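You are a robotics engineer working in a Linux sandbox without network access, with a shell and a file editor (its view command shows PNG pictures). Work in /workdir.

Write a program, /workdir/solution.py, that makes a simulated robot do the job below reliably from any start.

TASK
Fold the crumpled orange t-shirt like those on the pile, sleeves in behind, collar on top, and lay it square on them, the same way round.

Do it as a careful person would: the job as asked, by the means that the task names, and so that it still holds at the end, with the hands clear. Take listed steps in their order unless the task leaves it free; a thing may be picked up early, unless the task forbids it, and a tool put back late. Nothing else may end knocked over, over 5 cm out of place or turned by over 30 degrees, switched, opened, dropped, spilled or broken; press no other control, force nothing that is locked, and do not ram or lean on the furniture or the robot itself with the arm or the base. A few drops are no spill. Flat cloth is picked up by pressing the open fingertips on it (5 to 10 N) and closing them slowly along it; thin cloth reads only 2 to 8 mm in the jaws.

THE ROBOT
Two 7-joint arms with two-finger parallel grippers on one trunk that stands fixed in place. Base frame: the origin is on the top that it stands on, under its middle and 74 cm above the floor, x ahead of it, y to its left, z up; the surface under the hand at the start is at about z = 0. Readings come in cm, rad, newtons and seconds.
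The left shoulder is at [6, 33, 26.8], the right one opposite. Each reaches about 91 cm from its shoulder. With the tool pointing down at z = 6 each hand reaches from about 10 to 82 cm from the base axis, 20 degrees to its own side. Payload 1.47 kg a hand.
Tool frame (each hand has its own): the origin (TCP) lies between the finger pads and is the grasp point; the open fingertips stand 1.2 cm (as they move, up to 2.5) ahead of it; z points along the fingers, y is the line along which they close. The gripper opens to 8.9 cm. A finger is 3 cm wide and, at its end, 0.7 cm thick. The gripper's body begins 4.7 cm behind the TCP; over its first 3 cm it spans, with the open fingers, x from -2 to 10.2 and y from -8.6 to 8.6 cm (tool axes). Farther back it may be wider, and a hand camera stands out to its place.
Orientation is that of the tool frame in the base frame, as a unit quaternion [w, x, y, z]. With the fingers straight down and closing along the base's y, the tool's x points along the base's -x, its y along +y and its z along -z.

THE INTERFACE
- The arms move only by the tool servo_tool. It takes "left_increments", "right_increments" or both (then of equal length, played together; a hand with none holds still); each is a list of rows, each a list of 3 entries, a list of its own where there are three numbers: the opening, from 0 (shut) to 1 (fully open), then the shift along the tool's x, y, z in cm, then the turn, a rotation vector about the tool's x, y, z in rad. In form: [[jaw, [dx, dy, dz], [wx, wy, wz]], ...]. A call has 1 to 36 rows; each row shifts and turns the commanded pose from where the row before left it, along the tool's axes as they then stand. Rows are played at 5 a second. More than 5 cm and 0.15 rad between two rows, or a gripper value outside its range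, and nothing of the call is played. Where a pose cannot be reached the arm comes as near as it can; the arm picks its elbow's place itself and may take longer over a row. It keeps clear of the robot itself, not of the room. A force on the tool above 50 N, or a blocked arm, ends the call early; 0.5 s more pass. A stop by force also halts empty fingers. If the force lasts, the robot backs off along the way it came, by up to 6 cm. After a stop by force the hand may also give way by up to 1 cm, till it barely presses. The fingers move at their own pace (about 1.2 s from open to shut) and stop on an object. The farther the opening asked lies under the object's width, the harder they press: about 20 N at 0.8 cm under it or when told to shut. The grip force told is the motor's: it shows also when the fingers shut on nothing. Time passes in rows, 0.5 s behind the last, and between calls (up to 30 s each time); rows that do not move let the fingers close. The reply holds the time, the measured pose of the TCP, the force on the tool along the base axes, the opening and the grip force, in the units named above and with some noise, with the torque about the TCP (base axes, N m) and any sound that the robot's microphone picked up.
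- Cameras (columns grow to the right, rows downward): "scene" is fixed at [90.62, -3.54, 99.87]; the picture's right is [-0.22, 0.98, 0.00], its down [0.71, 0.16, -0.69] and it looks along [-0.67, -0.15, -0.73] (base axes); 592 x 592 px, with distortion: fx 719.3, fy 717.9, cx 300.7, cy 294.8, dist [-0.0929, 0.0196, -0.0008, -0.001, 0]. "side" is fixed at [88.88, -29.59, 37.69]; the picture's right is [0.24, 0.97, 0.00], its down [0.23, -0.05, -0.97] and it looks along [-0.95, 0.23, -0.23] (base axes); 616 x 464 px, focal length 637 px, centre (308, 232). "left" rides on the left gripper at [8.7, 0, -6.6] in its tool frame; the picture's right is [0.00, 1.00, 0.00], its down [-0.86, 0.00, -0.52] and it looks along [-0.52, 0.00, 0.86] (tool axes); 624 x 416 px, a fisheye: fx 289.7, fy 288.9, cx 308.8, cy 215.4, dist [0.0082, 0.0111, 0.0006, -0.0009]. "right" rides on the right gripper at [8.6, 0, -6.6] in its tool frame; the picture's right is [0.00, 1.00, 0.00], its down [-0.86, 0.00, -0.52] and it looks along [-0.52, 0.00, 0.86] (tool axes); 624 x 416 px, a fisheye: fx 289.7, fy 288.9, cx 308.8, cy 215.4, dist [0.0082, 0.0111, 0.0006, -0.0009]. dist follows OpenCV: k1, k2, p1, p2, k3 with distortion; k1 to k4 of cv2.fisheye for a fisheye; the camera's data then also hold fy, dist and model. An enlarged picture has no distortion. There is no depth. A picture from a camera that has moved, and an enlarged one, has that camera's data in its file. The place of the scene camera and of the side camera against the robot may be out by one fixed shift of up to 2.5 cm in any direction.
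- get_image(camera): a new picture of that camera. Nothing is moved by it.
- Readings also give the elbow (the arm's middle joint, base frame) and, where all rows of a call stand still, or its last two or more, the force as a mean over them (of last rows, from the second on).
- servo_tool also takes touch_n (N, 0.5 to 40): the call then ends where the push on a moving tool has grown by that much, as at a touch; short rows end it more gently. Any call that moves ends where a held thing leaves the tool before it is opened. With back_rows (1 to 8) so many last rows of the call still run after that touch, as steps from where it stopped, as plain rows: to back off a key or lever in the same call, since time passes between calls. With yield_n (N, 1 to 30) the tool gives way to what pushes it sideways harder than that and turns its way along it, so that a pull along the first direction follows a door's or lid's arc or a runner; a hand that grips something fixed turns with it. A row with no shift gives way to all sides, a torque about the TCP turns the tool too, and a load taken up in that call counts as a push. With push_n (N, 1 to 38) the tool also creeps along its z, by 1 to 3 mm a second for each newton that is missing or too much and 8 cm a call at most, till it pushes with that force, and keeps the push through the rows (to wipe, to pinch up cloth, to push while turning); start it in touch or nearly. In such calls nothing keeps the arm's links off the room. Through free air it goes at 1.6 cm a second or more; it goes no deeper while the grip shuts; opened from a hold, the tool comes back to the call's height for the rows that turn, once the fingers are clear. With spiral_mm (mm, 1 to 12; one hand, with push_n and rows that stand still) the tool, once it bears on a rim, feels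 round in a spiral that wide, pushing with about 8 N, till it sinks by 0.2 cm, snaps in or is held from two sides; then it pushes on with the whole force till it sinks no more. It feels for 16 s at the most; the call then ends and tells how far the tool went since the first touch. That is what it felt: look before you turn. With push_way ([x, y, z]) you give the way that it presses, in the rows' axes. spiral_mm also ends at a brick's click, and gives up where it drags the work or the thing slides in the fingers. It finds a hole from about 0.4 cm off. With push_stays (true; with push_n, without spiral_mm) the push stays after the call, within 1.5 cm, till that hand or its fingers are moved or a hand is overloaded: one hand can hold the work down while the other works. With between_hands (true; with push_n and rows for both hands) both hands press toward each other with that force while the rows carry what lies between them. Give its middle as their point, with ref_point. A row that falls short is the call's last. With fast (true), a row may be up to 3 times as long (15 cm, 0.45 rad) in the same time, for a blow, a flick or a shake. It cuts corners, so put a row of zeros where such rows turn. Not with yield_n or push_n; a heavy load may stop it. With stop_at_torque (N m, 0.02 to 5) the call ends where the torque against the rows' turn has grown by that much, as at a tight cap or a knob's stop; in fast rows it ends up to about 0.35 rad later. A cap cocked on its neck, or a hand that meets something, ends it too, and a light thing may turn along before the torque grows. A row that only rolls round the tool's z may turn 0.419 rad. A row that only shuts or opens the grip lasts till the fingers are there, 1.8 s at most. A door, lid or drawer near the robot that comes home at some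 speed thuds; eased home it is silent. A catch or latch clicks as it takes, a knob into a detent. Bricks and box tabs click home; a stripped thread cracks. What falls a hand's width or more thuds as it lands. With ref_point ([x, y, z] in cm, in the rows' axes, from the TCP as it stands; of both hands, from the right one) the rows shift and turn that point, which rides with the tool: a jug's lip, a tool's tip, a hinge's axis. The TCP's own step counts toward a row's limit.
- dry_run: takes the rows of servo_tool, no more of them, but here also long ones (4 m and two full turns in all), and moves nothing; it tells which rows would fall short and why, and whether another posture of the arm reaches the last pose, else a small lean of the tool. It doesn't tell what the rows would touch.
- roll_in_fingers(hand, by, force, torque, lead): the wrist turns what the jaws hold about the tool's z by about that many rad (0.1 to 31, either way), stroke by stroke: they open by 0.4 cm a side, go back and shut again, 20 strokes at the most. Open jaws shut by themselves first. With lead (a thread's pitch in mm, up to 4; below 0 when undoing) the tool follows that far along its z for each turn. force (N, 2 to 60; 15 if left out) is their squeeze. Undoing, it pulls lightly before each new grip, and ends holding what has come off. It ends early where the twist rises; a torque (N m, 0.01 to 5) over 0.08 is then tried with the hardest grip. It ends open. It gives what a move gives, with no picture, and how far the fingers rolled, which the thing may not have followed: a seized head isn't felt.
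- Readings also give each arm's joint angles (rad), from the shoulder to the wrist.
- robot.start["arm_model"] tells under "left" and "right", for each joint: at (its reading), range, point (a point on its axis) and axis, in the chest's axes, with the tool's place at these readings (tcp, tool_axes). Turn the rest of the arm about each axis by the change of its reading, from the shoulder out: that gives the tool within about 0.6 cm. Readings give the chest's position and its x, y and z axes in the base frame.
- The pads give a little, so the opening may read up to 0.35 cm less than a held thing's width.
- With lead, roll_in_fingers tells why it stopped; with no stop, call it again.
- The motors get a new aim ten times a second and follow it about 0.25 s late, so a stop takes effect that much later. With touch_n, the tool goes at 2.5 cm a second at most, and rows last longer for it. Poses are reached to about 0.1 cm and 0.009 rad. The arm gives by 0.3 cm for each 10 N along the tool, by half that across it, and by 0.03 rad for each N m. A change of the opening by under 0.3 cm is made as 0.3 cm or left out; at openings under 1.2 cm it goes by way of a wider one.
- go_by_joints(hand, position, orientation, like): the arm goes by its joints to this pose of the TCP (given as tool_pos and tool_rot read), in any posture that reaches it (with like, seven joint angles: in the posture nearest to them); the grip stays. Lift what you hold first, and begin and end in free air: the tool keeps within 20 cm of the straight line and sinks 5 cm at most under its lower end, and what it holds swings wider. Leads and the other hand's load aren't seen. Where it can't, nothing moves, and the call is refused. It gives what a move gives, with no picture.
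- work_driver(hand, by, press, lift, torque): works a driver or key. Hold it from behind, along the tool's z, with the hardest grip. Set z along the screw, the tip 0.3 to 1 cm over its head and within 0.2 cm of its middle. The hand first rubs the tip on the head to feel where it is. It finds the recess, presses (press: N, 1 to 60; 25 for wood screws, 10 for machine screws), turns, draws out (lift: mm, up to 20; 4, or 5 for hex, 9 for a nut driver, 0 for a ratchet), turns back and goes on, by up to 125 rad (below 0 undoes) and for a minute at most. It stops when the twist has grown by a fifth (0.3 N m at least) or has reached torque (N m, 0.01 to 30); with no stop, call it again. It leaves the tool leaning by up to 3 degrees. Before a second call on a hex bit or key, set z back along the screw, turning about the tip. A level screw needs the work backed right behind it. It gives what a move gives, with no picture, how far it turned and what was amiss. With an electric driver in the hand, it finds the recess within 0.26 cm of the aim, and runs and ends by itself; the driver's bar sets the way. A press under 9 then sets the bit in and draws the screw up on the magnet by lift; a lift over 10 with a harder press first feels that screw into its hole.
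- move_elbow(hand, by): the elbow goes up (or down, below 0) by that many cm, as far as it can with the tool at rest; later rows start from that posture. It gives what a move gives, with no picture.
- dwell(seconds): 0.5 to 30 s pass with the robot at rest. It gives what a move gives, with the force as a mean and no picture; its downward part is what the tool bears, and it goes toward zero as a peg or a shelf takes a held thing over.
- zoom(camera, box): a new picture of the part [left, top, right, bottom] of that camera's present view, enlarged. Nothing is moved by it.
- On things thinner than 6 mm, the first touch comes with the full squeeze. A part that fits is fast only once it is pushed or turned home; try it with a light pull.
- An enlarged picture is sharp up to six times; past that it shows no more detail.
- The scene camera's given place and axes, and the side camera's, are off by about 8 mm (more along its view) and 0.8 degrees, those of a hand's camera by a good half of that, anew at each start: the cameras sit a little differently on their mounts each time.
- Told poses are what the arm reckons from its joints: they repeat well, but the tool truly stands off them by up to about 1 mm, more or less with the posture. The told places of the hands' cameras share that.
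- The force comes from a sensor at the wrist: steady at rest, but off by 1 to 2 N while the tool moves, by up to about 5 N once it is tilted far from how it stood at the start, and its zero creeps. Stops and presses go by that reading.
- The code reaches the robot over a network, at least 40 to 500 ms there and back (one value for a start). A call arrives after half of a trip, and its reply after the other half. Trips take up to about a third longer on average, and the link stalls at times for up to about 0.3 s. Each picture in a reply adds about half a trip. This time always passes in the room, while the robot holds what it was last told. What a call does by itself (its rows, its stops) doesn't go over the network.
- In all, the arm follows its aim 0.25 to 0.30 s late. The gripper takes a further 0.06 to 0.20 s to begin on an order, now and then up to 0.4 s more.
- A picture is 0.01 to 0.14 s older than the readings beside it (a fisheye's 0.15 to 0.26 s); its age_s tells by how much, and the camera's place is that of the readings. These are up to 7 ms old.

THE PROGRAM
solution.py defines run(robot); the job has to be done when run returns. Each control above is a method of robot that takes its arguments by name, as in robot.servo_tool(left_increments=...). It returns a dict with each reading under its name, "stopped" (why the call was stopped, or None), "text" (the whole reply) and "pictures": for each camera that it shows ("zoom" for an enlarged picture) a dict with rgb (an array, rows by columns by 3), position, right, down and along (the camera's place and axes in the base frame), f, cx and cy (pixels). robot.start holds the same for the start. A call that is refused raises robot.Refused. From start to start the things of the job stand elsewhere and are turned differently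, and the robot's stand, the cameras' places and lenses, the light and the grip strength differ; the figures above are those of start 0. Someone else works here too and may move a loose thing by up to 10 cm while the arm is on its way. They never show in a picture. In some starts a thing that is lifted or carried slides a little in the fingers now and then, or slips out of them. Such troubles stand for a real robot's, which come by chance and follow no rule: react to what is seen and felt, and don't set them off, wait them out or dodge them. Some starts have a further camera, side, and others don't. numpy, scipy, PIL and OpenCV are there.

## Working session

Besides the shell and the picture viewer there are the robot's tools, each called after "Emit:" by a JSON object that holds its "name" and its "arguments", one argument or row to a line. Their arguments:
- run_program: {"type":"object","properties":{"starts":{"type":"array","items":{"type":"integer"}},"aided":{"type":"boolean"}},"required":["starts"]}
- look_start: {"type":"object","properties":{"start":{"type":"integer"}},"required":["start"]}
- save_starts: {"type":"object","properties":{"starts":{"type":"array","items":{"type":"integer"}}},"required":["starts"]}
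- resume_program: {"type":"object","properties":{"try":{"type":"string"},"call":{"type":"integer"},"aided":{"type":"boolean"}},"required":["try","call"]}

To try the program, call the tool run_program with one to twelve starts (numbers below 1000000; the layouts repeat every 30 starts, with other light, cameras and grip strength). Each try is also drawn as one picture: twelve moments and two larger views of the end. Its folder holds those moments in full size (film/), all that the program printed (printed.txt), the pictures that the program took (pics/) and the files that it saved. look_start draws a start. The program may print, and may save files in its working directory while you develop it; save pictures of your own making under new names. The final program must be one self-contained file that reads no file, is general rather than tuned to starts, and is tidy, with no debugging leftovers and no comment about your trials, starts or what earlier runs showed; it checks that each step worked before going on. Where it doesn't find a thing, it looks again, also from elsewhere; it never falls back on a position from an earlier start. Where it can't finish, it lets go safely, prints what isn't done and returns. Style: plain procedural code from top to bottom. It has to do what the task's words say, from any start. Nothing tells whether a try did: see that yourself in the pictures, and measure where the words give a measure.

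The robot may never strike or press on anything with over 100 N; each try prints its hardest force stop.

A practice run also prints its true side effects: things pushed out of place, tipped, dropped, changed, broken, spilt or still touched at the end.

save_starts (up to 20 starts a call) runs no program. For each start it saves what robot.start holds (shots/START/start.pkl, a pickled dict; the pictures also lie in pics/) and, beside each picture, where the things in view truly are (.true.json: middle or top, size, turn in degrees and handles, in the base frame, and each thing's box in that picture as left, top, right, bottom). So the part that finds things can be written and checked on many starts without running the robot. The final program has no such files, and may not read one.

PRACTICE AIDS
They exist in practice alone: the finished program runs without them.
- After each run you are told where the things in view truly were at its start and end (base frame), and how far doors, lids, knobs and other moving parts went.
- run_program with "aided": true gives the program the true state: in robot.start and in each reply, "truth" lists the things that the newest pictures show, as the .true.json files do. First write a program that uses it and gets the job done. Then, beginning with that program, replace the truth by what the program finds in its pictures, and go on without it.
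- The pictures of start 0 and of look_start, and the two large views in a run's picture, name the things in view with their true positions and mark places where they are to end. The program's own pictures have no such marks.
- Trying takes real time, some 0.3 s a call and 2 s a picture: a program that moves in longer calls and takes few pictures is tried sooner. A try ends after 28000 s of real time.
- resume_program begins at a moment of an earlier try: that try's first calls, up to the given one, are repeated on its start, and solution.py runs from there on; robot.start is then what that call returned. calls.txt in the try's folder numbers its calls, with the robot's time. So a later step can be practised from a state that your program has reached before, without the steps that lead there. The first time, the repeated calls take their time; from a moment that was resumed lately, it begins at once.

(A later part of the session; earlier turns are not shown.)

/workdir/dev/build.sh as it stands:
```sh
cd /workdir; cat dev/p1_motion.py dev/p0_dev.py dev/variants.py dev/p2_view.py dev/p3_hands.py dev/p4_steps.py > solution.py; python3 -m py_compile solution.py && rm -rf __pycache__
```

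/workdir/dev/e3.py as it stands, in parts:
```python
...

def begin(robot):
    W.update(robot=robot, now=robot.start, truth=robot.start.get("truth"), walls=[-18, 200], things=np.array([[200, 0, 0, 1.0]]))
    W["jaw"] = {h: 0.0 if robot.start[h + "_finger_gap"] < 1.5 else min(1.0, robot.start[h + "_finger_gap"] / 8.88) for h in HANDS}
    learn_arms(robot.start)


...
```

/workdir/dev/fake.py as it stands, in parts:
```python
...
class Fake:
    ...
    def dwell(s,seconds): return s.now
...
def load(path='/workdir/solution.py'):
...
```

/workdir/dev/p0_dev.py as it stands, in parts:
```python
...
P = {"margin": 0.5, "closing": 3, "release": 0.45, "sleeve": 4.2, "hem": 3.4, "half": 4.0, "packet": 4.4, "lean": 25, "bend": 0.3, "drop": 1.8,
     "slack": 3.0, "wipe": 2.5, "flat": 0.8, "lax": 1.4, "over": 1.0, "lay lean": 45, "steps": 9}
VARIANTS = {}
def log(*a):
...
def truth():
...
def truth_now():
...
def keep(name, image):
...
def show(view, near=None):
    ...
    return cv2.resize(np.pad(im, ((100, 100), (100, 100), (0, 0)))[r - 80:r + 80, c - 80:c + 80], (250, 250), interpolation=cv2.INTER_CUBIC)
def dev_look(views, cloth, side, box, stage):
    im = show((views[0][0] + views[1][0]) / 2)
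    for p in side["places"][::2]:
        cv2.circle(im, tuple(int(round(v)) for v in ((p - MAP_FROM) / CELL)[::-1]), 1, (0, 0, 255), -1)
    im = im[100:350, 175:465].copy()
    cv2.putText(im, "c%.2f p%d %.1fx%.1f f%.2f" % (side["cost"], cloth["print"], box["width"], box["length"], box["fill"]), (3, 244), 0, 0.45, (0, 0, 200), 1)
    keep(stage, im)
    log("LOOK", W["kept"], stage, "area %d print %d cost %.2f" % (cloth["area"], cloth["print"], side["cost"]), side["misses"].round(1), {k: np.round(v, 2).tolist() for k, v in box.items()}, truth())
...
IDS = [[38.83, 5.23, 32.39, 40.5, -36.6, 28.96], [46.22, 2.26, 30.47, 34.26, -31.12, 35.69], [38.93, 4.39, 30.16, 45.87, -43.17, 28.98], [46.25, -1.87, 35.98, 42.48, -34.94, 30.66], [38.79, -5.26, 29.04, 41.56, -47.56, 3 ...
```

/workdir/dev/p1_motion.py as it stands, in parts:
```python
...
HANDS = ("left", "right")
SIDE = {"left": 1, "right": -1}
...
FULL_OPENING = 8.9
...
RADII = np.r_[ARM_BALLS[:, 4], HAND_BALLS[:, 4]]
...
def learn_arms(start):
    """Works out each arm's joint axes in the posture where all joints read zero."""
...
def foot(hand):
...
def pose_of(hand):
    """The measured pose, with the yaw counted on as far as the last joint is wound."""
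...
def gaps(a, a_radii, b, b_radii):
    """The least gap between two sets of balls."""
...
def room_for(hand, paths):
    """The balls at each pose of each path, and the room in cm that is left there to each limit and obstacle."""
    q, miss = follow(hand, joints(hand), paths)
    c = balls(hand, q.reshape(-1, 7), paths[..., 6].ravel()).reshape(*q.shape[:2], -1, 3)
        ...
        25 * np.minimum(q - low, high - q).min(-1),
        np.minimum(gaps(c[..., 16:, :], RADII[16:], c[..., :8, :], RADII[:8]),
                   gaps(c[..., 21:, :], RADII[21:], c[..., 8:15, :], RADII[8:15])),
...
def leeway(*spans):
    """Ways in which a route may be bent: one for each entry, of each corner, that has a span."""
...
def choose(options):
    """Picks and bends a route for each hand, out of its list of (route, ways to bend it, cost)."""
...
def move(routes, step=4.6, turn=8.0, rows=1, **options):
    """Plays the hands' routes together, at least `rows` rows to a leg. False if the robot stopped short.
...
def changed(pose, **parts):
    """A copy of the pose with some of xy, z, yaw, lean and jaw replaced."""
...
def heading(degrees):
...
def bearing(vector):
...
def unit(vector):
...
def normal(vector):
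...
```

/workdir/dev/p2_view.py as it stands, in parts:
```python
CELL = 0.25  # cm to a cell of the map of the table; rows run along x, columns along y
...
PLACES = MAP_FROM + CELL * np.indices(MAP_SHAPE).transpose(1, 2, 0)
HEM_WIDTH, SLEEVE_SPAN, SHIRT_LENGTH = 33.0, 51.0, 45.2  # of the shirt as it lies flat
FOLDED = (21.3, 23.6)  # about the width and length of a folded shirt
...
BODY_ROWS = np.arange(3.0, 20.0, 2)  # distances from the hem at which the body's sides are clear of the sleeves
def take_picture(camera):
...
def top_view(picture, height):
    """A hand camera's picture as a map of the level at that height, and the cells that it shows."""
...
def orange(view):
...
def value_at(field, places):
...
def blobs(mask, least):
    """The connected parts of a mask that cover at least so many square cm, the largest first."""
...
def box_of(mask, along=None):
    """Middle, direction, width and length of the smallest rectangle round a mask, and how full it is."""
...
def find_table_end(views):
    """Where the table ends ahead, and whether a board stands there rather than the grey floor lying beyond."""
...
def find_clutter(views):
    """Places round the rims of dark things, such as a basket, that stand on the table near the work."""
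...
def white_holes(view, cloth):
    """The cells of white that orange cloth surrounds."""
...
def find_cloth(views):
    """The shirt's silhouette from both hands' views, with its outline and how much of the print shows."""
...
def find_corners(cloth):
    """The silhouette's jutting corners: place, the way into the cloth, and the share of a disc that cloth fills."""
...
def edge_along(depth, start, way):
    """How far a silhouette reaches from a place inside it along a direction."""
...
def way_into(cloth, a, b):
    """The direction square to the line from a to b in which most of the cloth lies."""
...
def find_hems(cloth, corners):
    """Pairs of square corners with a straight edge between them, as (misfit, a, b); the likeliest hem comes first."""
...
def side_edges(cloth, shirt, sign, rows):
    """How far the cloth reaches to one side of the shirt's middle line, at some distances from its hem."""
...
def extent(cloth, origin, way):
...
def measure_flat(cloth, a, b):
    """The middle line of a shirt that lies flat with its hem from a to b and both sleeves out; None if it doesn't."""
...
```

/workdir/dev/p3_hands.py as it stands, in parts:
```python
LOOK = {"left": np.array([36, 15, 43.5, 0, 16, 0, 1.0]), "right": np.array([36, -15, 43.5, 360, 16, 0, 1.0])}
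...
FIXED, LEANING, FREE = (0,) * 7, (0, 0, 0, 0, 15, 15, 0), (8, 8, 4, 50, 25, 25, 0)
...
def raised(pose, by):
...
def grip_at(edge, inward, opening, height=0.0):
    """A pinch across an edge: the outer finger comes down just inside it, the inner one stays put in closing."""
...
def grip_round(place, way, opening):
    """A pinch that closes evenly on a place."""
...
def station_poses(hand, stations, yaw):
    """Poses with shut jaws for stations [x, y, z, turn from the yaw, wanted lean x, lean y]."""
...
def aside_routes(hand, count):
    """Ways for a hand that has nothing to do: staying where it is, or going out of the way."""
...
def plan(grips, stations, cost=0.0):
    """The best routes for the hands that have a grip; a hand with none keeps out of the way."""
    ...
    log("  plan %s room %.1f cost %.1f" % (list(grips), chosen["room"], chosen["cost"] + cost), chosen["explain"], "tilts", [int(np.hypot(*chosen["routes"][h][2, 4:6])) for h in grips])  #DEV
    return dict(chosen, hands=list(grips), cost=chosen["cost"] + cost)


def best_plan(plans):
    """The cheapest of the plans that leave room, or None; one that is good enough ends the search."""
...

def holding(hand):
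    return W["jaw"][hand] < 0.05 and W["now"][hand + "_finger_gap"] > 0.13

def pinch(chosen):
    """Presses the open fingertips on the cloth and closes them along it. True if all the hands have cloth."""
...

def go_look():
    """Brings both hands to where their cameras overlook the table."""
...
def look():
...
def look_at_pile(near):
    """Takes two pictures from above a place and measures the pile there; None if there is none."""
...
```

```bash
cd /workdir; python3 - <<'E'
s=open('dev/p1_motion.py').read()
s=s.replace("np.minimum(gaps(c[..., 16:, :], RADII[16:], c[..., :8, :], RADII[:8]),","np.minimum(gaps(c[..., 16:, :], RADII[16:], c[..., :8, :], RADII[:8]) - 1.3,")
open('dev/p1_motion.py','w').write(s)
s=open('dev/p3_hands.py').read()
a=s.index('def best_plan'); b=s.index('def holding')
s=s[:a]+'''def best_plan(tries):
    """The cheapest plan that leaves room, out of tries (cost, grips, stations), or None. Missed grips cost extra."""
    best = None
    tries = [(cost + 3 * sum(hand in grips and np.linalg.norm(grips[hand]["start"] - place) < 3
                             for hand, place in W["missed"]), grips, stations) for cost, grips, stations in tries]
    for cost, grips, stations in sorted(tries, key=lambda each: each[0])[:20]:
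        if best and best["cost"] < cost + 1.5:
            break
        chosen = plan(grips, stations, cost)
        if chosen["room"] > 0.3 and (best is None or chosen["cost"] < best["cost"]):
            best = chosen
    return best


def plan_on(stations):
    """Routes that take the hands, as they stand, through further stations."""
    chosen = choose({hand: [(station_poses(hand, stations[hand], pose_of(hand)[3]),
                             leeway(*[LEANING] * len(stations[hand])), 0)] for hand in HANDS})
    log("  plan on %.1f" % chosen["room"], chosen["explain"])  #DEV
    return chosen


'''+s[b:]
s=s.replace('return dict(chosen, hands=list(grips), cost=chosen["cost"] + cost)','return dict(chosen, grips=grips, cost=chosen["cost"] + cost)')
a=s.index('def pinch'); b=s.index('def go_look')
s=s[:a]+'''def come_down(routes, hands):
    """Sets the open fingertips just over the cloth. False if they don't get there."""
    corner = {hand: 1.5 * np.sin(np.radians(np.hypot(*routes[hand][2, 4:6]))) for hand in hands}
    return (move({hand: routes[hand][:2] for hand in HANDS}, step=9, turn=16, fast=True) and
            move({hand: [raised(routes[hand][2], corner[hand] + by) for by in (1.5, 0)] for hand in hands}, step=4))


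def pinch(chosen):
    """Presses the open fingertips on the cloth and closes them along it. True if all the hands have cloth."""
    routes, hands = chosen["routes"], list(chosen["grips"])
    W["slipped"] = False
    if come_down(routes, hands):
        move({hand: pose_of(hand) for hand in hands}, rows=3, push_n=7)
        closing = {}
        for hand in hands:
            down, shut = pose_of(hand), routes[hand][3]
            shares = np.linspace(0, 1 - 1.4 / FULL_OPENING / routes[hand][2][6], P["closing"] + 1)[1:]
            shift = np.r_[(shut - routes[hand][2])[:2], 0, 0, 0, 0, -down[6]]
            closing[hand] = [down + share * shift + [0.01 * k, 0, 0, 0, 0, 0, 0]
                             for k, share in enumerate(np.r_[shares, 1, 1, 1], 1)]
        move(closing, push_n=7)
    empty = [(hand, chosen["grips"][hand]["start"]) for hand in hands if not holding(hand)]
    W["missed"] = W["missed"] + empty if empty else []
    return not empty


def carry(chosen, first, last=None, **pace):
    """Takes the cloth through some of the plan's stations."""
    return move({hand: chosen["routes"][hand][4:][first:last] for hand in chosen["grips"]}, **pace)


def let_go(hands, wipe=(0, 0)):
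    """Opens the jaws and lifts them off the cloth, stroking its edge flat along `wipe` on the way."""
    options, steps = {}, ((0, 0.1), (0, 0.2), (0.2, 0.4), (0.6, 0.7), (1, 1.5), (1.2, 4), (1.2, 8))
    for hand in HANDS:
        here = changed(pose_of(hand), jaw=max(W["jaw"][hand], P["release"]))
        route = [here + np.r_[share * np.asarray(wipe), rise, 0, 0, 0, 0] for share, rise in steps]
        ways = np.zeros((2, len(steps), 7))
        ways[0, :, 4] = ways[1, :, 5] = [0, 0, 0, 3, 6, 10, 15]
        options[hand] = [(route, ways, 0)] if hand in hands else aside_routes(hand, len(steps))[:1]
    chosen = choose(options)
    log("  plan release %.1f" % chosen["room"], chosen["explain"])  #DEV
    move({hand: chosen["routes"][hand] for hand in hands})


'''+s[b:]
open('dev/p3_hands.py','w').write(s)
E
cat > dev/p4_steps.py <<'E'


def begin(robot):
    """Notes the robot's state and turns the hands toward the table, well back from anything ahead."""
    W.update(robot=robot, now=robot.start, walls=[-18, 200], things=np.array([[200, 0, 0, 1.0]]))
    W.update(held=[], missed=[], turned=None, hem_holds=0, stage="open")
    W["jaw"] = {hand: min(1.0, robot.start[hand + "_finger_gap"] / FULL_OPENING) for hand in HANDS}
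    learn_arms(robot.start)
    move({"left": changed(pose_of("left"), xy=(36, 16), z=33, jaw=1),
          "right": changed(pose_of("right"), xy=(36, min(-22, pose_of("right")[1])), z=33, jaw=1)}, step=9, fast=True)
    move({hand: changed(pose_of(hand), yaw=LOOK[hand][3]) for hand in HANDS}, step=14, turn=24, fast=True)


def note_things(pile, clutter):
    """Keeps the pile and the clutter in mind, as obstacles and as the bounds of the room for folding."""
    W["pile"], W["clutter"] = pile, clutter
    stack = [np.r_[pile["middle"] + a * pile["along"] + b * normal(pile["along"]), 0, pile["top"]]
             for a in (-8, 0, 8) for b in (-7, 0, 7)]
    W["things"] = np.array(stack + [np.r_[place, z, 3.5] for place in clutter for z in (4, 11)])
    y, radius = W["things"][:, 1], W["things"][:, 3] + 0.5
    W["span"] = (y + radius)[y < 0].max(initial=-45), (y - radius)[y > 0].min(initial=45)


def survey():
    """Finds the end of the table, the clutter and the pile. False if there is no pile to be seen."""
    views = look()
    W["end"], W["board"] = find_table_end(views)
    W["walls"] = [-200, W["end"]] if W["board"] else [-18, 200]
    log("end", W["end"], W["board"])  #DEV
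    cloth = np.any([orange(view) & seen for view, seen in views], 0) & (PLACES[..., 0] < W["end"] - 1)
    places = sorted((PLACES[part].mean(0) for part in blobs(cloth, 40)), key=lambda place: -abs(place[1]))
    for place in places + [np.array(spot, float) for spot in ((30, 38), (30, -38), (5, -58), (5, 58))]:
        pile = look_at_pile(place)
        if pile and np.linalg.norm(pile["middle"] - place) > 9:
            pile = look_at_pile(pile["middle"])
        if pile:
            note_things(dict(pile, **pile["rough"], top=pile["top"] + 1), find_clutter(views))
            return True
        go_look()
    return False


def middle_for(width):
    """The y nearest to the robot's middle at which something that wide lies clear of the pile and the clutter."""
    low, high = W["span"][0] + width / 2, W["span"][1] - width / 2
    return min(max(0, low), high) if W["pile"]["middle"][1] > 0 else max(min(0, high), low)


def on_table(place):
    return place[0] < W["end"] - (3.0 if W["board"] else 1.0)


def draw_out(cloth, corners):
    """Lifts the shirt by its most jutting corner so that it hangs free, and lays it out lengthwise."""
    x, high = min(W["end"] - 15, 37), min(W["span"][1] - 5, 17)
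    spots = [(6 * share - 0.8 * np.linalg.norm(tip - cloth["middle"]), tip + 3.2 * inward, inward)
             for tip, inward, share in corners] + [(0, cloth["middle"], np.array([1.0, 0]))]
    tries = []
    for cost, place, inward in spots:
        for hand, start, end in (("right", high, -38), ("left", -28, high)):
            for k, turn in enumerate((0, 45, -45, 90)):
                grip = grip_round(place, heading(bearing(inward) + turn), 5)
                stations = [[*(place + 4 * unit([x - place[0], 0])), 13, 0, 0, 0], [x, start, 56, 0, 0, 0],
                            [x - 1, (start + end) / 2, 28, 0, 0, 0], [x - 2, end, 2, 0, 0, 0]]
                tries.append((4 * cost + 0.2 * k + 2 * (hand == "left"), {hand: grip}, {hand: stations}))
    chosen = best_plan(tries)
    if chosen:
        if pinch(chosen) and carry(chosen, 0, 2):
            log("hanging", truth_now())  #DEV
            carry(chosen, 2)
        W["held"] = [pose_of(hand)[:2] for hand in chosen["grips"]]
        let_go(chosen["grips"])
    return chosen is not None


def level_stations(path, width, turn=0.0):
    """Stations for two level hands `width` apart, whose middle follows a path of (x, y, z, turn, wanted lean x)."""
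    return {hand: [[*((x, y) + SIDE[hand] * width / 2 * heading(90 + angle)), z, turn + angle, lean, 0]
                   for x, y, z, angle, lean in path] for hand in HANDS}


def lifting_try(cost, grips, top):
    """A try at lifting the cloth by two grips, which turn about their middle till they are level at the top."""
    left, right = (grips[hand]["end"] for hand in HANDS)
    turn, width = (90 - bearing(left - right) + 180) % 360 - 180, 0.96 * np.linalg.norm(left - right) - 1
    path = [(*((left + right) / 2 * (1 - share) + share * np.array(top[:2])), height * top[2], (turned - 1) * turn, lean)
            for share, turned, height, lean in ((0.12, 0.08, 0.25, 0), (0.55, 0.55, 0.65, 0), (1, 1, 1, -15))]
    return cost + max(abs(turn) - 100, 0) / 8, grips, level_stations(path, width, turn)


def hang_up(chosen):
    """Lifts the cloth and draws the hands apart until it is taut. Gives their distance, or None without a hold."""
    if not (pinch(chosen) and carry(chosen, 0)):
        let_go(HANDS)
        return None
    step = np.array([0, (54 - pose_of("left")[1] + pose_of("right")[1]) / 2, 0, 0, 0, 0, 0])
    if not W["slipped"] and step[1] > 0:
        move({hand: pose_of(hand) + SIDE[hand] * step for hand in HANDS}, step=0.5, touch_n=2.5)
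    log("stretched", pose_of("left")[1] - pose_of("right")[1], truth_now())  #DEV
    return pose_of("left")[1] - pose_of("right")[1]


def lay_down(routes, wipe=(0, 0), **pace):
    move(routes, **pace)
    W["held"] = [pose_of(hand)[:2] for hand in HANDS]
    let_go(HANDS, wipe)


def lay_short(width):
    """Lays down what hangs between the hands so that its lower part lies flat, and all of it within reach."""
    y = middle_for(width + 4)
    near = max(16, 6 + np.sqrt(max(20 ** 2 - max(33 - abs(y) - width / 2, 0) ** 2, 0)))
    far = min(W["end"] - (4.5 if W["board"] else 1), near + 33)
    path = [(far, y, 35, 0, -15), (near + 3, y, 38 - far + near, 0, 0), (near, y, 2, 0, 10)]
    lay_down(plan_on(level_stations(path, width - 1.2))["routes"])


def hang_by_corners(corners):
    """Hangs the shirt by a corner that was held last and the one that hung lowest, and lays it down again."""
    held = np.linspace(W["held"][0], W["held"][-1], 30)
    away = [np.linalg.norm(held - tip, axis=1).min() for tip, _, _ in corners]
    tries = []
    for i, (a, a_inward, a_share) in enumerate(corners):
        for k, (b, b_inward, b_share) in enumerate(corners):
            apart = np.linalg.norm(a - b)
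            worth = max(away[i], away[k]) - min(away[i], away[k]) / 2 + 0.15 * apart - 40 * (a_share + b_share)
            top = (min(W["end"] - 6, 46), middle_for(apart + 4), 47)
            for turn in (0, 45, -45) if apart > 18 else ():
                way = heading(bearing(a - b) + 90 + turn)
                grips = {"left": grip_round(a + 2.6 * a_inward, way, 4.5), "right": grip_round(b + 2.6 * b_inward, way, 4.5)}
                tries.append(lifting_try(abs(turn) / 60 - worth, grips, top))
    chosen = best_plan(tries)
    width = chosen and hang_up(chosen)
    if width:
        lay_short(width)
    return chosen is not None


def hem_grip(cloth, corner, out, along, opening, height=0.0):
    """A pinch across the hem, just inside the side edge at one of its corners; None if no cloth lies there."""
    inside = corner + 4 * along - 4 * out
    place = inside + (min(edge_along(cloth["depth"], inside, out), 6) - 1.9) * out
    edge = place - min(edge_along(cloth["depth"], place, -along), 7) * along
    if value_at(cloth["depth"], [inside])[0] > 0.3 and on_table(edge + along):
        return grip_at(edge, along, opening, height)


def long_path():
    """The path of the hem's middle that lays the whole shirt out toward the robot."""
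    top = np.array([W["end"] - 2.5 if W["board"] else W["end"] + 4, middle_for(SLEEVE_SPAN)])
    top[0] = min(top[0], 58)
    hem = np.array([max(top[0] - 44, P["hem x"]), 0.3 * top[1]])
    angle = bearing(top - hem)
    return [(*top, 43, angle, -15), (*(0.38 * top + 0.62 * hem), 17.5, angle, 0), (*hem, 2, angle, 0)]


def print_shows():
    """Whether the hands' cameras see the print on the part of the shirt that lies on the table already."""
    ahead = (PLACES[..., 0] > pose_of("left")[0]) & (np.abs(PLACES[..., 1]) < 16)
    views = [top_view(take_picture(hand), 0.5) for hand in HANDS]
    for view, seen in views: keep("face", show(view * seen[..., None])[100:350, 175:465])  #DEV
    areas = [(white_holes(view, orange(view) & seen) & ahead).sum() * CELL ** 2 for view, seen in views]
    log("face", areas, truth_now())  #DEV
    return max(areas) > 15


def turn_about(width, way):
    """Puts the hem down sideways, so that the hands can change corners. `way` is the x of their grips' direction."""
    turn = -90 * np.sign(way)
    x = min(W["end"] - 4, 49) - width / 2
    path = [(x + 4, 0, 40, 0, 0), (x + 2, -5, 47, turn / 2, 0), (x, -11, 40, turn, 0), (x, -10, 14, turn, 0), (x, 2, 2, turn, 0)]
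    lay_down(plan_on(level_stations(path, width - 1.2))["routes"])
    out = unit(W["held"][1] - W["held"][0])
    W["turned"] = (W["held"][1] + 2 * out + [0, 1], W["held"][0] - 2 * out + [0, 1])


def hang_by_hem(cloth, pairs):
    """Hangs the shirt by the corners of its hem and lays it out flat, if that brings its back on top.

    Each pair is (cost, the left hand's corner, the right hand's corner)."""
    tries, path = [], long_path()
    for cost, left, right in pairs:
        along, out = way_into(cloth, left, right), unit(left - right)
        grips = {"left": hem_grip(cloth, left, out, along, P["hem"]), "right": hem_grip(cloth, right, -out, along, P["hem"])}
        if None not in grips.values():
            tries.append(lifting_try(cost, grips, (min(path[0][0], W["end"] - 1), path[0][1], 50)))
    chosen = best_plan(tries)
    width = chosen and hang_up(chosen)
    if width and (W["slipped"] or abs(width - 32) > 3.5):
        lay_short(width)
    elif width:
        W["hem_holds"] += 1
        routes = plan_on(level_stations(path, width - 0.6))["routes"]
        move({hand: routes[hand][:2] for hand in HANDS}, step=4)
        if print_shows():
            left, right = (chosen["grips"][hand] for hand in HANDS)
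            turn_about(width, -left["way"] @ normal(left["end"] - right["end"]))
        else:
            lay_down({hand: routes[hand][2:] for hand in HANDS}, step=3)
    return chosen is not None


def hem_pairs(cloth, hems):
    """The ways to take the likely hems; those that should bring the shirt's back on top cost less."""
    pairs = []
    for misfit, a, b in hems:
        for left, right in ((a, b), (b, a)):
            flips = way_into(cloth, a, b) @ normal(left - right) > 0
            wrong = cloth["print"] > 70 and not flips or cloth["print"] < 45 and cloth["area"] > 1000 and flips
            pairs.append((4 * misfit + 4 * wrong, left, right))
    return pairs


def open_further(cloth, corners, hems):
    """Takes the next step toward a shirt that lies flat on its front."""
    turned, W["turned"] = W["turned"], None
    if turned and hang_by_hem(cloth, [(0, *turned)]):
        return
    if W["hem_holds"] < 4 and hang_by_hem(cloth, hem_pairs(cloth, hems)):
        return
    W["hem_holds"] = 0
    corners = [corner for corner in corners if on_table(corner[0] + 2 * corner[1])]
    if not W["held"] or box_of(cloth["mask"])["length"] < 32 or not hang_by_corners(corners):
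        draw_out(cloth, corners)


def fold(first, second, line, way):
    """Folds the cloth over a line, given by a place on it and the way across it, with a hand on each of two grips."""
    if first is None or second is None:
        return False
    tries = []
    for hands in (HANDS, HANDS[::-1]):
        grips, stations = dict(zip(hands, (first, second))), {}
        for hand, grip in grips.items():
            reach = (line - grip["end"]) @ way
            stations[hand] = [[*(grip["end"] + ahead * reach * way), 1.2 + up * reach, 0, *(ahead / 2 * P["lean"] * way)]
                              for ahead, up in ((0.25, 0.55), (0.9, 0.8), (1.6, 0.55))]
            stations[hand].append([*(grip["end"] + (2 * reach - P["bend"]) * way), P["drop"], 0, *(P["lean"] * way)])
        tries.append((0, grips, stations))
    chosen = best_plan(tries)
    if chosen:
        if pinch(chosen):
            carry(chosen, 0, step=3)
        let_go(HANDS, P["wipe"] * way)
    return chosen is not None


def fold_side(cloth, shirt, sign, at_hem, at_collar):
    """Folds one side in with its sleeve, over a line that lies so far from the middle at the hem and at the collar."""
    along, across = shirt["along"], sign * normal(shirt["along"])
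    points = PLACES[cloth["mask"]]
    tip = points[np.argmax(points @ (across + 0.1 * along))]
    sleeve = tip - 4 * across - 0.8 * along
    hem = shirt["hem"] + (shirt["half"] - 4) * across + 4 * along
    hem = hem - (edge_along(cloth["depth"], hem, -along) - 2.0) * along
    grips = [grip_at(place + edge_along(cloth["depth"], place, across) * across, -across, opening)
             for place, opening in ((sleeve, P["sleeve"]), (hem, P["corner"]))]
    line = shirt["hem"] + at_hem * across
    return fold(*grips, line, -sign * normal(unit(shirt["length"] * along + (at_collar - at_hem) * across)))


def first_fold(cloth, shirt):
    """How far from the middle the left side's fold runs at the hem and at the collar; None unless it is neat."""
    across, along = normal(shirt["along"]), shirt["along"]
    shirt["hem"] = shirt["hem"] + (extent(cloth, shirt["hem"], along) - shirt["length"]) * along
    shirt["hem"] = shirt["hem"] - (np.median(side_edges(cloth, shirt, -1, BODY_ROWS)) - shirt["half"]) * across
    rows = np.arange(3, shirt["length"] - 5, 2)
    edges = side_edges(cloth, shirt, 1, rows)
    line = np.polyfit(rows, edges, 1)
    ends = np.polyval(line, [0, shirt["length"]])
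    log("  first fold", ends.round(1), edges.round(1).tolist(), side_edges(cloth, shirt, -1, BODY_ROWS).round(1).tolist())  #DEV
    straight = np.abs(np.polyval(line, rows) - edges).max() < 1.3 * P["lax"]
    return ends if straight and np.abs(ends - FOLDED[0] / 2).max() < 2.5 * P["lax"] else None


def fold_in_half(cloth, strip):
    along, across = strip["along"], normal(strip["along"])
    hem = strip["middle"] - strip["length"] / 2 * along
    grips = [hem_grip(cloth, hem + sign * strip["width"] / 2 * across, sign * across, along, P["half"], 0.3)
             for sign in (1, -1)]
    return fold(*grips, hem + (strip["length"] - FOLDED[1]) * along, along)


def put_on_pile(cloth, packet):
    """Lifts the folded shirt by its fold and lays it on the pile, collar half up. False if it can't be taken."""
    pile, along = W["pile"], packet["along"]
    edge = packet["middle"] - edge_along(cloth["depth"], packet["middle"], -along) * along
    grip = grip_at(edge, along, P["packet"], 0.6)
    free = packet["length"] - P["margin"] - P["packet"]
    collar, back = pile["middle"] + packet["length"] / 2 * pile["along"], -pile["along"]
    least, tries = (bearing(back) - bearing(along) + 180) % 360 - 180, []
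    for hand in HANDS:
        for turn in (least, least - 360 * np.sign(least)):
            high = pile["top"] + free + 5
            hang = grip["end"] + 0.75 * free * along
            via = np.array([34, (hang[1] + collar[1]) / 2])
            stations = [[*(grip["end"] + 0.2 * free * along), 0.55 * free, 0, 0, 0], [*hang, high, 0, 0, 0],
                        [*via, high, 0.6 * turn, 0, 0], [*(collar - P["over"] * back), high, turn, *(10 * back)]]
            stations += [[*(collar + ahead * free * back), pile["top"] + 3.5 + up * free, turn, *(lean * back)]
                         for ahead, up, lean in ((0.15, 0.8, 20), (0.6, 0.4, 35), (0.99, 0, P["lay lean"]))]
            tries.append((abs(turn) / 180 + np.linalg.norm(collar - foot(hand)) / 40, {hand: grip}, {hand: stations}))
    chosen = best_plan(tries)
    if chosen is None:
        return False
    if pinch(chosen) and carry(chosen, 0, 4, step=4):
        W["now"] = W["robot"].dwell(seconds=0.6)
        log("over pile", truth_now())  #DEV
        if carry(chosen, 4, step=2.5):
            move({hand: raised(pose_of(hand), -3) for hand in chosen["grips"]}, step=0.4, touch_n=2)
            log("on pile", truth_now())  #DEV
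    let_go(chosen["grips"], P["wipe"] * back)
    return True


def fits(box, width, length):
    return abs(box["width"] - width) < 2.2 * P["lax"] and abs(box["length"] - length) < 2.2 * P["lax"] and box["fill"] > 0.85


def next_step(cloth):
    """Checks what the last step has left, and takes the step that follows from it. True once the shirt is put away."""
    stage, shirt = W["stage"], W.get("shirt")
    box = box_of(cloth["mask"], shirt and shirt["along"])
    if stage == "halved" and fits(box, *FOLDED):
        pile = look_at_pile(W["pile"]["middle"])
        if pile:
            note_things(pile, W["clutter"])
        go_look()
        put_on_pile(cloth, box)
        go_look()
        look_at_pile(W["pile"]["middle"])
        return True
    if stage in ("both sides", "halved") and fits(box, FOLDED[0], shirt["length"]) and fold_in_half(cloth, box):
        W["stage"] = "halved"
        return False
    ends = first_fold(cloth, shirt) if stage in ("one side", "both sides") and box["width"] > 28 else None
    if ends is not None:
        at_collar = np.clip(ends[1], FOLDED[0] - ends[1] - 0.5, FOLDED[0] - ends[1] + 1)
        if fold_side(cloth, shirt, -1, at_collar - P["taper"], at_collar):
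            W["stage"] = "both sides"
            return False
    if stage != "open" and P.get("strict", 1) and cloth["area"] < 1340:  #DEV
        return True  #DEV
    corners = find_corners(cloth)
    hems = [hem for hem in find_hems(cloth, corners) if hem[0] < 2.5]
    log("  hems", [(round(m, 1), a.round().tolist(), b.round().tolist()) for m, a, b in find_hems(cloth, corners)[:2]], "corners", [(t.round().tolist(), round(s, 2)) for t, _, s in corners])  #DEV
    W["stage"] = "open"
    W["shirt"] = measure_flat(cloth, *hems[0][1:]) if hems and (cloth["print"] < 6 or P.get("any face")) else None
    if W["shirt"] and fold_side(cloth, W["shirt"], 1, FOLDED[0] / 2 + 0.2 - P["taper"], FOLDED[0] / 2 + 0.2):
        W.update(stage="one side", held=[], hem_holds=0)
    else:
        open_further(cloth, corners, hems)
    return False


def run(robot):
    if not dev_setup(robot):  #DEV
      begin(robot)
      if not survey():
        print("Not done: the pile of folded shirts was not found.")
        return
    for _ in range(P["steps"]):
        views = look()
        cloth = find_cloth(views)
        dev_look(views, cloth)  #DEV
        if cloth and next_step(cloth):
            break
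    go_look()
    dev_end()  #DEV
E
python3 - <<'E'
s=open('/workdir/dev/p0_dev.py').read()
a=s.index('def dev_look'); b=s.index('IDS =')
s=s[:a]+'''def dev_look(views, cloth):
    import pickle
    im = show((views[0][0] + views[1][0]) / 2)[100:350, 165:455].copy()
    box = box_of(cloth["mask"]) if cloth else {}
    if cloth:
        cv2.putText(im, "a%d p%d %.1fx%.1f f%.2f" % (cloth["area"], cloth["print"], box["width"], box["length"], box["fill"]), (3, 244), 0, 0.45, (0, 0, 200), 1)
    keep(W["stage"].replace(" ", "_"), im)
    log("LOOK", W["kept"], W["stage"].replace(" ", "_"), "area %d print %d call %d" % (cloth["area"] if cloth else 0, cloth["print"] if cloth else 0, W["robot"].calls), {k: np.round(v, 2).tolist() for k, v in box.items()}, truth())
    pickle.dump(dict({k: v for k, v in W.items() if k not in ("robot", "now", "truth")}, call=W["robot"].calls), open("state%02d.pkl" % W["kept"], "wb"), protocol=2)
def dev_end():
    if P.get("end look", 1):
        views = [top_view(take_picture(hand), 0.5) for hand in HANDS]
        dev_look(views, find_cloth(views))
class Counting:
    def __init__(s, robot, calls=0):
        s.robot, s.calls, s.start, s.Refused = robot, calls, robot.start, robot.Refused
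    def __getattr__(s, name):
        def call(**k):
            r = getattr(s.robot, name)(**k)
            s.calls += 1
            return r
        return call
STATE = None
def dev_setup(robot):
    import pickle, base64
    if STATE:
        W.update(pickle.loads(base64.b64decode(STATE)))
        W.update(robot=Counting(robot, W.get("call", 0)), now=robot.start, kept=0)
        P.update(RESUME)
        return True
    p = np.array(robot.start["left_tool_pos"] + robot.start["right_tool_pos"])
    W["sid"] = int(np.argmin(np.linalg.norm(np.array(IDS) - p, axis=1)))
    P.update(VARIANTS.get(W["sid"], {}))
'''+s[b:]
s=s.replace('"steps": 9}','"steps": 14, "hem x": 11.0, "corner": 2.8, "taper": 1.2}')
open('/workdir/dev/p0_dev.py','w').write(s)
s=open('/workdir/dev/p4_steps.py').read()
s=s.replace("      begin(robot)\n","      begin(Counting(robot))\n")
open('/workdir/dev/p4_steps.py','w').write(s)
E
echo > dev/variants.py; sh dev/build.sh
cat > dev/synth.py <<'E'
import sys,os,time,numpy as np,cv2
sys.path.insert(0,'/workdir/dev'); import fake
os.makedirs('/tmp/f',exist_ok=True); os.chdir('/tmp/f')
LAY={'A32':(0,50.8,False,(30.7,32.1),None),'A42':(13,50.8,False,(30.7,42.1),None),'B53':(5,53.7,True,(4.3,-52.1),(17.5,26.75)),'B58':(4,58.3,True,(9.3,-52.1),(22.7,30.5)),'B63':(6,63.6,True,(14.3,-57.1),(28.5,25.5)),'B63b':(19,63.6,True,(14.3,-52.1),(28.7,31.7))}
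def layout(sid):
    s=sid%30; return 'B53' if s in(5,12) else 'B58' if s in (4,11,17,22) else 'B63' if s in (6,9,18,19,20,25) else 'A42' if s in (13,14,15,16,24,26,29) else 'A32'
def setup(name,quiet=False):
    G=fake.load(); W=G['W']; sid,end,board,pile,bk=LAY[name]
    G['log']=(lambda *a: print('     ',*a) if (str(a[0]).startswith(('  plan','  back','  pile','  fl','  fi','  hems')) and not quiet and not (str(a[0]).startswith('  back') and float(a[0].split()[1])>2)) else None); G["keep"]=lambda *a:None; W["kept"]=0; G['truth_now']=lambda:''
    r=fake.Fake(G,sid); G['begin'](r); W['end']=end; W['board']=board; W['walls']=[-200,end] if board else [-18,200]
    cl=np.mgrid[bk[0]+3:47:6j,bk[1]+3:41:3j].reshape(2,-1).T if bk else np.zeros((0,2))
    G['note_things']({'middle':np.array(pile),'along':np.array([1.,0])*(1 if board else -1),'width':21.5,'length':24.4,'top':4.1},cl)
    G['go_look'](); return G,W,r
def cloth(G,poly):
    v=np.ones(G['MAP_SHAPE']+(3,),np.float32)
    cv2.fillPoly(v,[np.round((np.array(poly)-G['MAP_FROM'])/G['CELL'])[:,::-1].astype(np.int32)],(1,.48,.25))
    return G['find_cloth']([(v,np.ones(G['MAP_SHAPE'],bool))]*2)
H=[(16.4,3),(16.4,27.3),(19.5,26.2),(24.3,34.7),(15.2,41),(5.9,45.2)]
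def shape(G,origin,along,left,right,v0=3):
    side=lambda f:H if not f else [(9.6+(v0-3)/35,v0),(10.8,43),(5.9,45.2)]
    pts=side(left)+[(0,43.3)]+[(-u,v) for u,v in side(right)[::-1]]
    return cloth(G,np.array(origin)+np.array(pts)@np.array([G['normal'](along),along],float))
if __name__=='__main__':
  for name in sys.argv[2:] or LAY:
    G,W,r=setup(name); print(name,W['span']); what=sys.argv[1]; G['P']['strict']=0
    def t(label,f):
        t0=time.time(); a=W['now']['time']; r.worst=0; ok=f(); G['go_look'](); print('  ',label,ok,W['stage'],'cpu %.1f sim %.1f miss %.1f'%(time.time()-t0,W['now']['time']-a,r.worst))
    path=G['long_path'](); al=G['heading'](path[2][3]); o=np.array(path[2][:2])-3.5*al
    G['look_at_pile']=lambda p:None
    if 'f' in what:
        for k,c in enumerate((shape(G,o,al,0,0),shape(G,o,al,1,0),shape(G,o,al,1,1),shape(G,o,al,1,1,21.6))): t('fold%d'%k,lambda:G['next_step'](c))
    def hem(c,show):
        G['print_shows']=lambda:show; W['stage']='open'; W['hem_holds']=0
        k=G['find_corners'](c); return G['open_further'](c,k,[h for h in G['find_hems'](c,k) if h[0]<2.5])
    if 'r' in what: t('relay',lambda:hem(shape(G,o,al,0,0),False))
    if 't' in what:
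        y=G['middle_for'](54); e=min(W['end']-3,50)
        T=cloth(G,[(e,y-16.5),(e,y+16.5),(27,y+16.5),(23,y+26),(18,y+16),(18,y-16),(23,y-26),(27,y-16.5)])
        t('T',lambda:hem(T,False))
        for c0 in (T,shape(G,o,al,0,0)):
            t('turn',lambda:hem(c0,True)); a,b=W['turned']
            c=cloth(G,[a,b,b+[0,-22],a+[0,-22]]); t('repick',lambda:hem(c,False))
E
python3 dev/synth.py f
```

```text
A32 (np.float64(-45.0), np.float64(20.5))
        hems [(np.float64(0.5), [9.0, -18.0], [12.0, 15.0]), (np.float64(3.5), [40.0, -28.0], [9.0, -18.0])] corners [([12.0, 15.0], np.float64(0.28)), ([9.0, -18.0], np.float64(0.29)), ([44.0, 20.0], np.float64(0.29)), ([40.0, -28.0], np.float64(0.29)), ([36.0, 16.0], np.float64(0.37)), ([32.0, -23.0], np.float64(0.37))]
        flat? area 1477 length 41.9 sleeves [24.4 24.3] left [16.6 16.5 16.7 16.6 16.5 16.7 16.6 16.6 16.7 18.1 16.6] right [16.6 16.7 16.5 16.6 16.7 16.5 16.6 16.7 16.5 18.3 16.9]
        plan ['left', 'right'] room 2.9 cost 0.3 it1 bend 0.2  tilts [0, 0]
        plan release 2.6 it1 bend 1.2 
   fold0 False one side cpu 0.3 sim 15.9 miss 0.1
        first fold [ 9.5 11.2] [9.6, 9.7, 9.8, 9.8, 10.0, 10.0, 10.1, 10.2, 10.2, 10.4, 10.4, 10.5, 10.6, 10.7, 10.8, 10.8, 10.9] [16.7, 16.7, 16.5, 16.6, 16.7, 16.5, 16.6, 16.6, 16.5]
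        plan ['left', 'right'] room 2.6 cost 2.2 it5 bend 12.4  tilts [12, 25]
        plan ['right', 'left'] room 2.8 cost 0.5 it1 bend 0.3  tilts [0, 1]
        plan release 3.0 it0 bend 0.0 
   fold1 False both sides cpu 0.5 sim 15.1 miss 0.1
        plan ['left', 'right'] room -2.4 cost 11.4 it1 bend 4.2 Lmast 2.1@2 Lwalls 0.3@1 Rself 1.8@2 Rwalls -1.3@1 = -2.4@1 tilts [8, 9]
        plan ['right', 'left'] room -6.0 cost 18.7 it2 bend 7.0 Lmast -0.1@1 Rreach 1.9@2 = -6.0@1 tilts [5, 15]
        hems [] corners [([11.0, 8.0], np.float64(0.29)), ([10.0, -11.0], np.float64(0.3)), ([50.0, -15.0], np.float64(0.33)), ([50.0, 6.0], np.float64(0.42))]
        plan ['right'] room 2.4 cost -65.3 it1 bend 0.0  tilts [0]
        plan release 4.4 it0 bend 0.0 
   fold2 False open cpu 1.7 sim 19.4 miss 16.1
        hems [] corners [([30.0, 7.0], np.float64(0.28)), ([28.0, -13.0], np.float64(0.29)), ([49.0, -16.0], np.float64(0.32)), ([50.0, 6.0], np.float64(0.42))]
        plan ['right'] room 4.4 cost -41.8 it0 bend 0.0  tilts [0]
        plan release 4.4 it0 bend 0.0 
   fold3 False open cpu 0.2 sim 19.2 miss 0.0
A42 (np.float64(-45.0), np.float64(30.5))
        hems [(np.float64(0.5), [11.0, 16.0], [11.0, -16.0]), (np.float64(3.3), [42.0, -24.0], [11.0, -16.0])] corners [([42.0, 24.0], np.float64(0.29)), ([11.0, -16.0], np.float64(0.29)), ([11.0, 16.0], np.float64(0.29)), ([42.0, -24.0], np.float64(0.3)), ([34.0, -20.0], np.float64(0.37)), ([34.0, 20.0], np.float64(0.37))]
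        flat? area 1480 length 42.1 sleeves [24.4 24.1] left [16.6 16.7 16.7 16.7 16.7 16.7 16.7 16.7 16.7 17.9 16.7] right [16.7 16.7 16.7 16.7 16.7 16.7 16.7 16.6 16.6 17.8 16.6]
        plan ['left', 'right'] room 2.9 cost 0.2 it1 bend 0.2  tilts [0, 0]
        plan release 2.4 it0 bend 0.0 
   fold0 False one side cpu 0.3 sim 15.7 miss 0.1
        first fold [ 9.7 11.1] [9.7, 9.9, 9.9, 9.9, 9.9, 10.2, 10.2, 10.2, 10.2, 10.5, 10.5, 10.5, 10.5, 10.7, 10.7, 10.7, 10.7, 11.0] [16.7, 16.7, 16.7, 16.7, 16.7, 16.7, 16.7, 16.7, 16.7]
        plan ['left', 'right'] room 2.4 cost 1.8 it2 bend 4.3  tilts [3, 16]
        plan ['right', 'left'] room 2.9 cost 0.2 it1 bend 0.2  tilts [0, 0]
        plan release 2.9 it0 bend 0.0 
   fold1 False both sides cpu 0.4 sim 15.3 miss 0.1
        plan ['left', 'right'] room -2.4 cost 11.6 it1 bend 4.9 Lwalls -0.3@1 Rwalls 0.2@1 = -2.4@3 tilts [8, 4]
        plan ['right', 'left'] room -6.0 cost 18.7 it3 bend 7.8 = -6.0@1 tilts [10, 1]
        hems [] corners [([11.0, -9.0], np.float64(0.29)), ([11.0, 9.0], np.float64(0.29)), ([50.0, 11.0], np.float64(0.34)), ([50.0, -11.0], np.float64(0.36))]
        plan ['right'] room 2.7 cost -65.5 it2 bend 2.9  tilts [13]
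        plan release 4.4 it0 bend 0.0 
   fold2 False open cpu 2.4 sim 18.8 miss 0.2
        hems [] corners [([29.0, -10.0], np.float64(0.29)), ([29.0, 10.0], np.float64(0.29)), ([50.0, -11.0], np.float64(0.33)), ([50.0, 11.0], np.float64(0.37))]
        plan ['right'] room 4.3 cost -41.6 it0 bend 0.0  tilts [0]
        plan release 4.3 it0 bend 0.0 
   fold3 False open cpu 0.2 sim 18.4 miss 0.1
B53 (np.float64(-40.5), np.float64(25.75))
        hems [(np.float64(0.5), [11.0, -16.0], [11.0, 16.0]), (np.float64(3.5), [42.0, -24.0], [11.0, -16.0])] corners [([42.0, 24.0], np.float64(0.29)), ([11.0, 16.0], np.float64(0.29)), ([11.0, -16.0], np.float64(0.29)), ([42.0, -24.0], np.float64(0.3)), ([34.0, 20.0], np.float64(0.37)), ([34.0, -20.0], np.float64(0.37)), ([53.0, -6.0], np.float64(0.38)), ([53.0, 6.0], np.float64(0.38))]
        flat? area 1480 length 42.0 sleeves [24.2 24.2] left [16.7 16.7 16.7 16.7 16.7 16.7 16.7 16.7 16.7 17.9 16.7] right [16.7 16.7 16.7 16.7 16.7 16.7 16.7 16.7 16.7 17.9 16.7]
        plan ['left', 'right'] room 0.9 cost 4.8 it3 bend 6.5 Lreach 2.0@4 Lthings 0.9@2 tilts [12, 1]
        plan ['right', 'left'] room 1.0 cost 5.0 it3 bend 7.3 Rthings 1.0@2 tilts [12, 14]
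        plan release 2.6 it0 bend 0.0 
   fold0 False one side cpu 2.2 sim 17.9 miss 0.1
        first fold [ 9.7 11. ] [9.7, 9.9, 9.9, 9.9, 9.9, 10.2, 10.2, 10.2, 10.2, 10.4, 10.4, 10.4, 10.4, 10.7, 10.7, 10.7, 10.7, 10.9] [16.7, 16.7, 16.7, 16.7, 16.7, 16.7, 16.7, 16.7, 16.7]
        plan ['left', 'right'] room 2.6 cost 1.5 it4 bend 2.5  tilts [3, 16]
        plan release 2.4 it1 bend 0.0 
   fold1 False both sides cpu 0.6 sim 18.1 miss 1.7
        plan ['left', 'right'] room 1.9 cost 4.0 it5 bend 15.2 Ljoints 1.9@4 Rself 2.1@2 = 2.1@3 tilts [17, 7]
        plan ['right', 'left'] room -6.7 cost 19.6 it1 bend 1.5 = -6.7@1 tilts [1, 1]
        plan release 2.6 it2 bend 1.5 
   fold2 False halved cpu 2.3 sim 19.9 miss 0.2
        plan ['right'] room 3.0 cost 1.7 it1 bend 0.1  tilts [0]
        plan release 5.0 it0 bend 0.0 
   fold3 True halved cpu 0.5 sim 27.9 miss 0.2
B58 (np.float64(-40.5), np.float64(29.5))
        hems [(np.float64(0.5), [11.0, -16.0], [11.0, 16.0]), (np.float64(3.5), [43.0, -24.0], [11.0, -16.0])] corners [([43.0, 24.0], np.float64(0.29)), ([11.0, 16.0], np.float64(0.29)), ([11.0, -16.0], np.float64(0.29)), ([43.0, -24.0], np.float64(0.3)), ([35.0, 20.0], np.float64(0.37)), ([35.0, -20.0], np.float64(0.37)), ([54.0, -6.0], np.float64(0.38)), ([54.0, 6.0], np.float64(0.38))]
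        flat? area 1480 length 42.0 sleeves [24.2 24.2] left [16.7 16.7 16.7 16.7 16.7 16.7 16.7 16.7 16.7 17.9 16.7] right [16.7 16.7 16.7 16.7 16.7 16.7 16.7 16.7 16.7 17.9 16.7]
        plan ['left', 'right'] room 2.8 cost 0.5 it1 bend 0.1  tilts [0, 0]
        plan release 2.7 it1 bend 0.2 
   fold0 False one side cpu 0.3 sim 15.7 miss 0.2
        first fold [ 9.7 11. ] [9.7, 9.9, 9.9, 9.9, 9.9, 10.2, 10.2, 10.2, 10.2, 10.4, 10.4, 10.4, 10.4, 10.7, 10.7, 10.7, 10.7, 10.9] [16.7, 16.7, 16.7, 16.7, 16.7, 16.7, 16.7, 16.7, 16.7]
        plan ['left', 'right'] room 2.6 cost 1.5 it3 bend 5.9  tilts [0, 15]
        plan ['right', 'left'] room 2.9 cost 0.3 it1 bend 0.1  tilts [0, 0]
        plan release 3.0 it0 bend 0.0 
   fold1 False both sides cpu 0.5 sim 16.5 miss 0.3
        plan ['left', 'right'] room 2.2 cost 3.3 it7 bend 15.7 Ljoints 2.2@2 tilts [17, 8]
        plan ['right', 'left'] room -6.8 cost 19.9 it2 bend 2.5 Lreach -1.8@1 Lmast 1.8@1 = -6.8@5 tilts [1, 0]
        plan release 2.7 it0 bend 0.0 
   fold2 False halved cpu 2.2 sim 18.7 miss 0.0
        plan ['right'] room 3.2 cost 1.6 it0 bend 0.0  tilts [0]
        plan release 4.8 it0 bend 0.0 
   fold3 True halved cpu 0.4 sim 27.5 miss 0.3
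B63 (np.float64(-45.0), np.float64(24.5))
        hems [(np.float64(0.5), [14.0, 16.0], [13.0, -17.0]), (np.float64(3.4), [45.0, -25.0], [13.0, -17.0])] corners [([13.0, -17.0], np.float64(0.27)), ([45.0, 23.0], np.float64(0.29)), ([45.0, -25.0], np.float64(0.3)), ([14.0, 16.0], np.float64(0.3)), ([37.0, 19.0], np.float64(0.37)), ([37.0, -21.0], np.float64(0.37)), ([56.0, -7.0], np.float64(0.39)), ([56.0, 5.0], np.float64(0.39))]
        flat? area 1470 length 42.0 sleeves [24.3 24.2] left [16.5 16.6 16.6 16.6 16.7 16.4 16.5 16.5 16.5 18.1 16.6] right [16.6 16.5 16.5 16.5 16.4 16.7 16.6 16.6 16.6 17.9 16.4]
        plan ['left', 'right'] room 0.3 cost 5.6 it2 bend 1.3 Lthings 0.3@2 tilts [3, 0]
        plan ['right', 'left'] room 0.1 cost 5.9 it2 bend 1.0 Ljoints 1.4@2 Lmast 1.9@7 Rjoints 2.1@7 Rthings 0.1@2 tilts [0, 4]
        plan ['left', 'right'] room 2.8 cost 2.9 it1 bend 0.1  tilts [9, 12]
        plan on 2.6 it0 bend 0.0 
        plan release 2.6 it0 bend 0.0 
   fold0 False open cpu 2.4 sim 21.6 miss 0.1
        hems [(np.float64(1.1), [13.0, -17.0], [14.0, 9.0]), (np.float64(3.3), [45.0, -25.0], [13.0, -17.0])] corners [([14.0, 9.0], np.float64(0.28)), ([13.0, -17.0], np.float64(0.28)), ([45.0, -25.0], np.float64(0.29)), ([54.0, 10.0], np.float64(0.34)), ([37.0, -20.0], np.float64(0.37)), ([56.0, -7.0], np.float64(0.39)), ([56.0, 5.0], np.float64(0.4))]
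        flat? area 1157 length 42.1 sleeves [13.8 21.1] left [13.1 13.1 13.1 13.2 13.4 13.4 13.5 13.5 13.5 13.9 13.9] right [13.2 13.2 13.2 13.2 13.2 13.4 13.4 13.4 13.4 14.7 13.2]
        plan ['left', 'right'] room 2.9 cost 4.7 it1 bend 0.1  tilts [0, 10]
        plan on 2.8 it0 bend 0.0 
        plan release 2.8 it0 bend 0.0 
   fold1 False open cpu 0.4 sim 23.5 miss 0.1
        hems [] corners [([13.0, -10.0], np.float64(0.28)), ([14.0, 9.0], np.float64(0.29)), ([53.0, -12.0], np.float64(0.34)), ([54.0, 10.0], np.float64(0.35)), ([56.0, -7.0], np.float64(0.39)), ([56.0, 5.0], np.float64(0.4))]
        plan ['left', 'right'] room 4.2 cost -18.0 it0 bend 0.0  tilts [0, 0]
        plan on 4.2 it0 bend 0.0 
        plan release 4.2 it0 bend 0.0 
   fold2 False open cpu 0.3 sim 19.7 miss 0.0
        hems [] corners [([32.0, 9.0], np.float64(0.28)), ([32.0, -11.0], np.float64(0.29)), ([53.0, -12.0], np.float64(0.33)), ([54.0, 10.0], np.float64(0.35)), ([56.0, -7.0], np.float64(0.39)), ([56.0, 5.0], np.float64(0.4))]
        plan ['right'] room 4.4 cost -41.4 it0 bend 0.0  tilts [0]
        plan release 4.4 it0 bend 0.0 
   fold3 False open cpu 0.2 sim 19.2 miss 0.0
B63b (np.float64(-40.5), np.float64(30.700000000000003))
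        hems [(np.float64(0.5), [14.0, -16.0], [14.0, 16.0]), (np.float64(3.5), [45.0, -24.0], [14.0, -16.0])] corners [([45.0, 24.0], np.float64(0.29)), ([14.0, 16.0], np.float64(0.29)), ([14.0, -16.0], np.float64(0.29)), ([45.0, -24.0], np.float64(0.3)), ([37.0, 20.0], np.float64(0.37)), ([37.0, -20.0], np.float64(0.37)), ([56.0, -6.0], np.float64(0.38)), ([56.0, 6.0], np.float64(0.38))]
        flat? area 1480 length 42.0 sleeves [24.2 24.2] left [16.7 16.7 16.7 16.7 16.7 16.7 16.7 16.7 16.7 17.9 16.7] right [16.7 16.7 16.7 16.7 16.7 16.7 16.7 16.7 16.7 17.9 16.7]
        plan ['left', 'right'] room 2.7 cost 0.6 it1 bend 0.0  tilts [0, 0]
        plan release 2.6 it2 bend 0.2 
   fold0 False one side cpu 0.3 sim 15.7 miss 0.5
        first fold [ 9.7 11. ] [9.7, 9.9, 9.9, 9.9, 9.9, 10.2, 10.2, 10.2, 10.2, 10.4, 10.4, 10.4, 10.4, 10.7, 10.7, 10.7, 10.7, 10.9] [16.7, 16.7, 16.7, 16.7, 16.7, 16.7, 16.7, 16.7, 16.7]
        plan ['left', 'right'] room 2.9 cost 0.7 it4 bend 3.9  tilts [0, 11]
        plan release 2.3 it0 bend 0.0 
   fold1 False both sides cpu 0.4 sim 13.7 miss 0.2
        plan ['left', 'right'] room 2.0 cost 3.1 it4 bend 10.3 Rself 2.0@2 = 2.0@7 tilts [16, 11]
        plan ['right', 'left'] room -3.9 cost 15.5 it4 bend 14.3 Lmast -0.6@2 = -3.9@6 tilts [7, 14]
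        plan release 2.0 it0 bend 0.0 = 2.0@1
   fold2 False halved cpu 2.4 sim 18.5 miss 0.1
        plan ['right'] room 4.4 cost 1.7 it0 bend 0.0  tilts [0]
        plan release 3.5 it0 bend 0.0 
   fold3 True halved cpu 0.4 sim 27.5 miss 0.3
```

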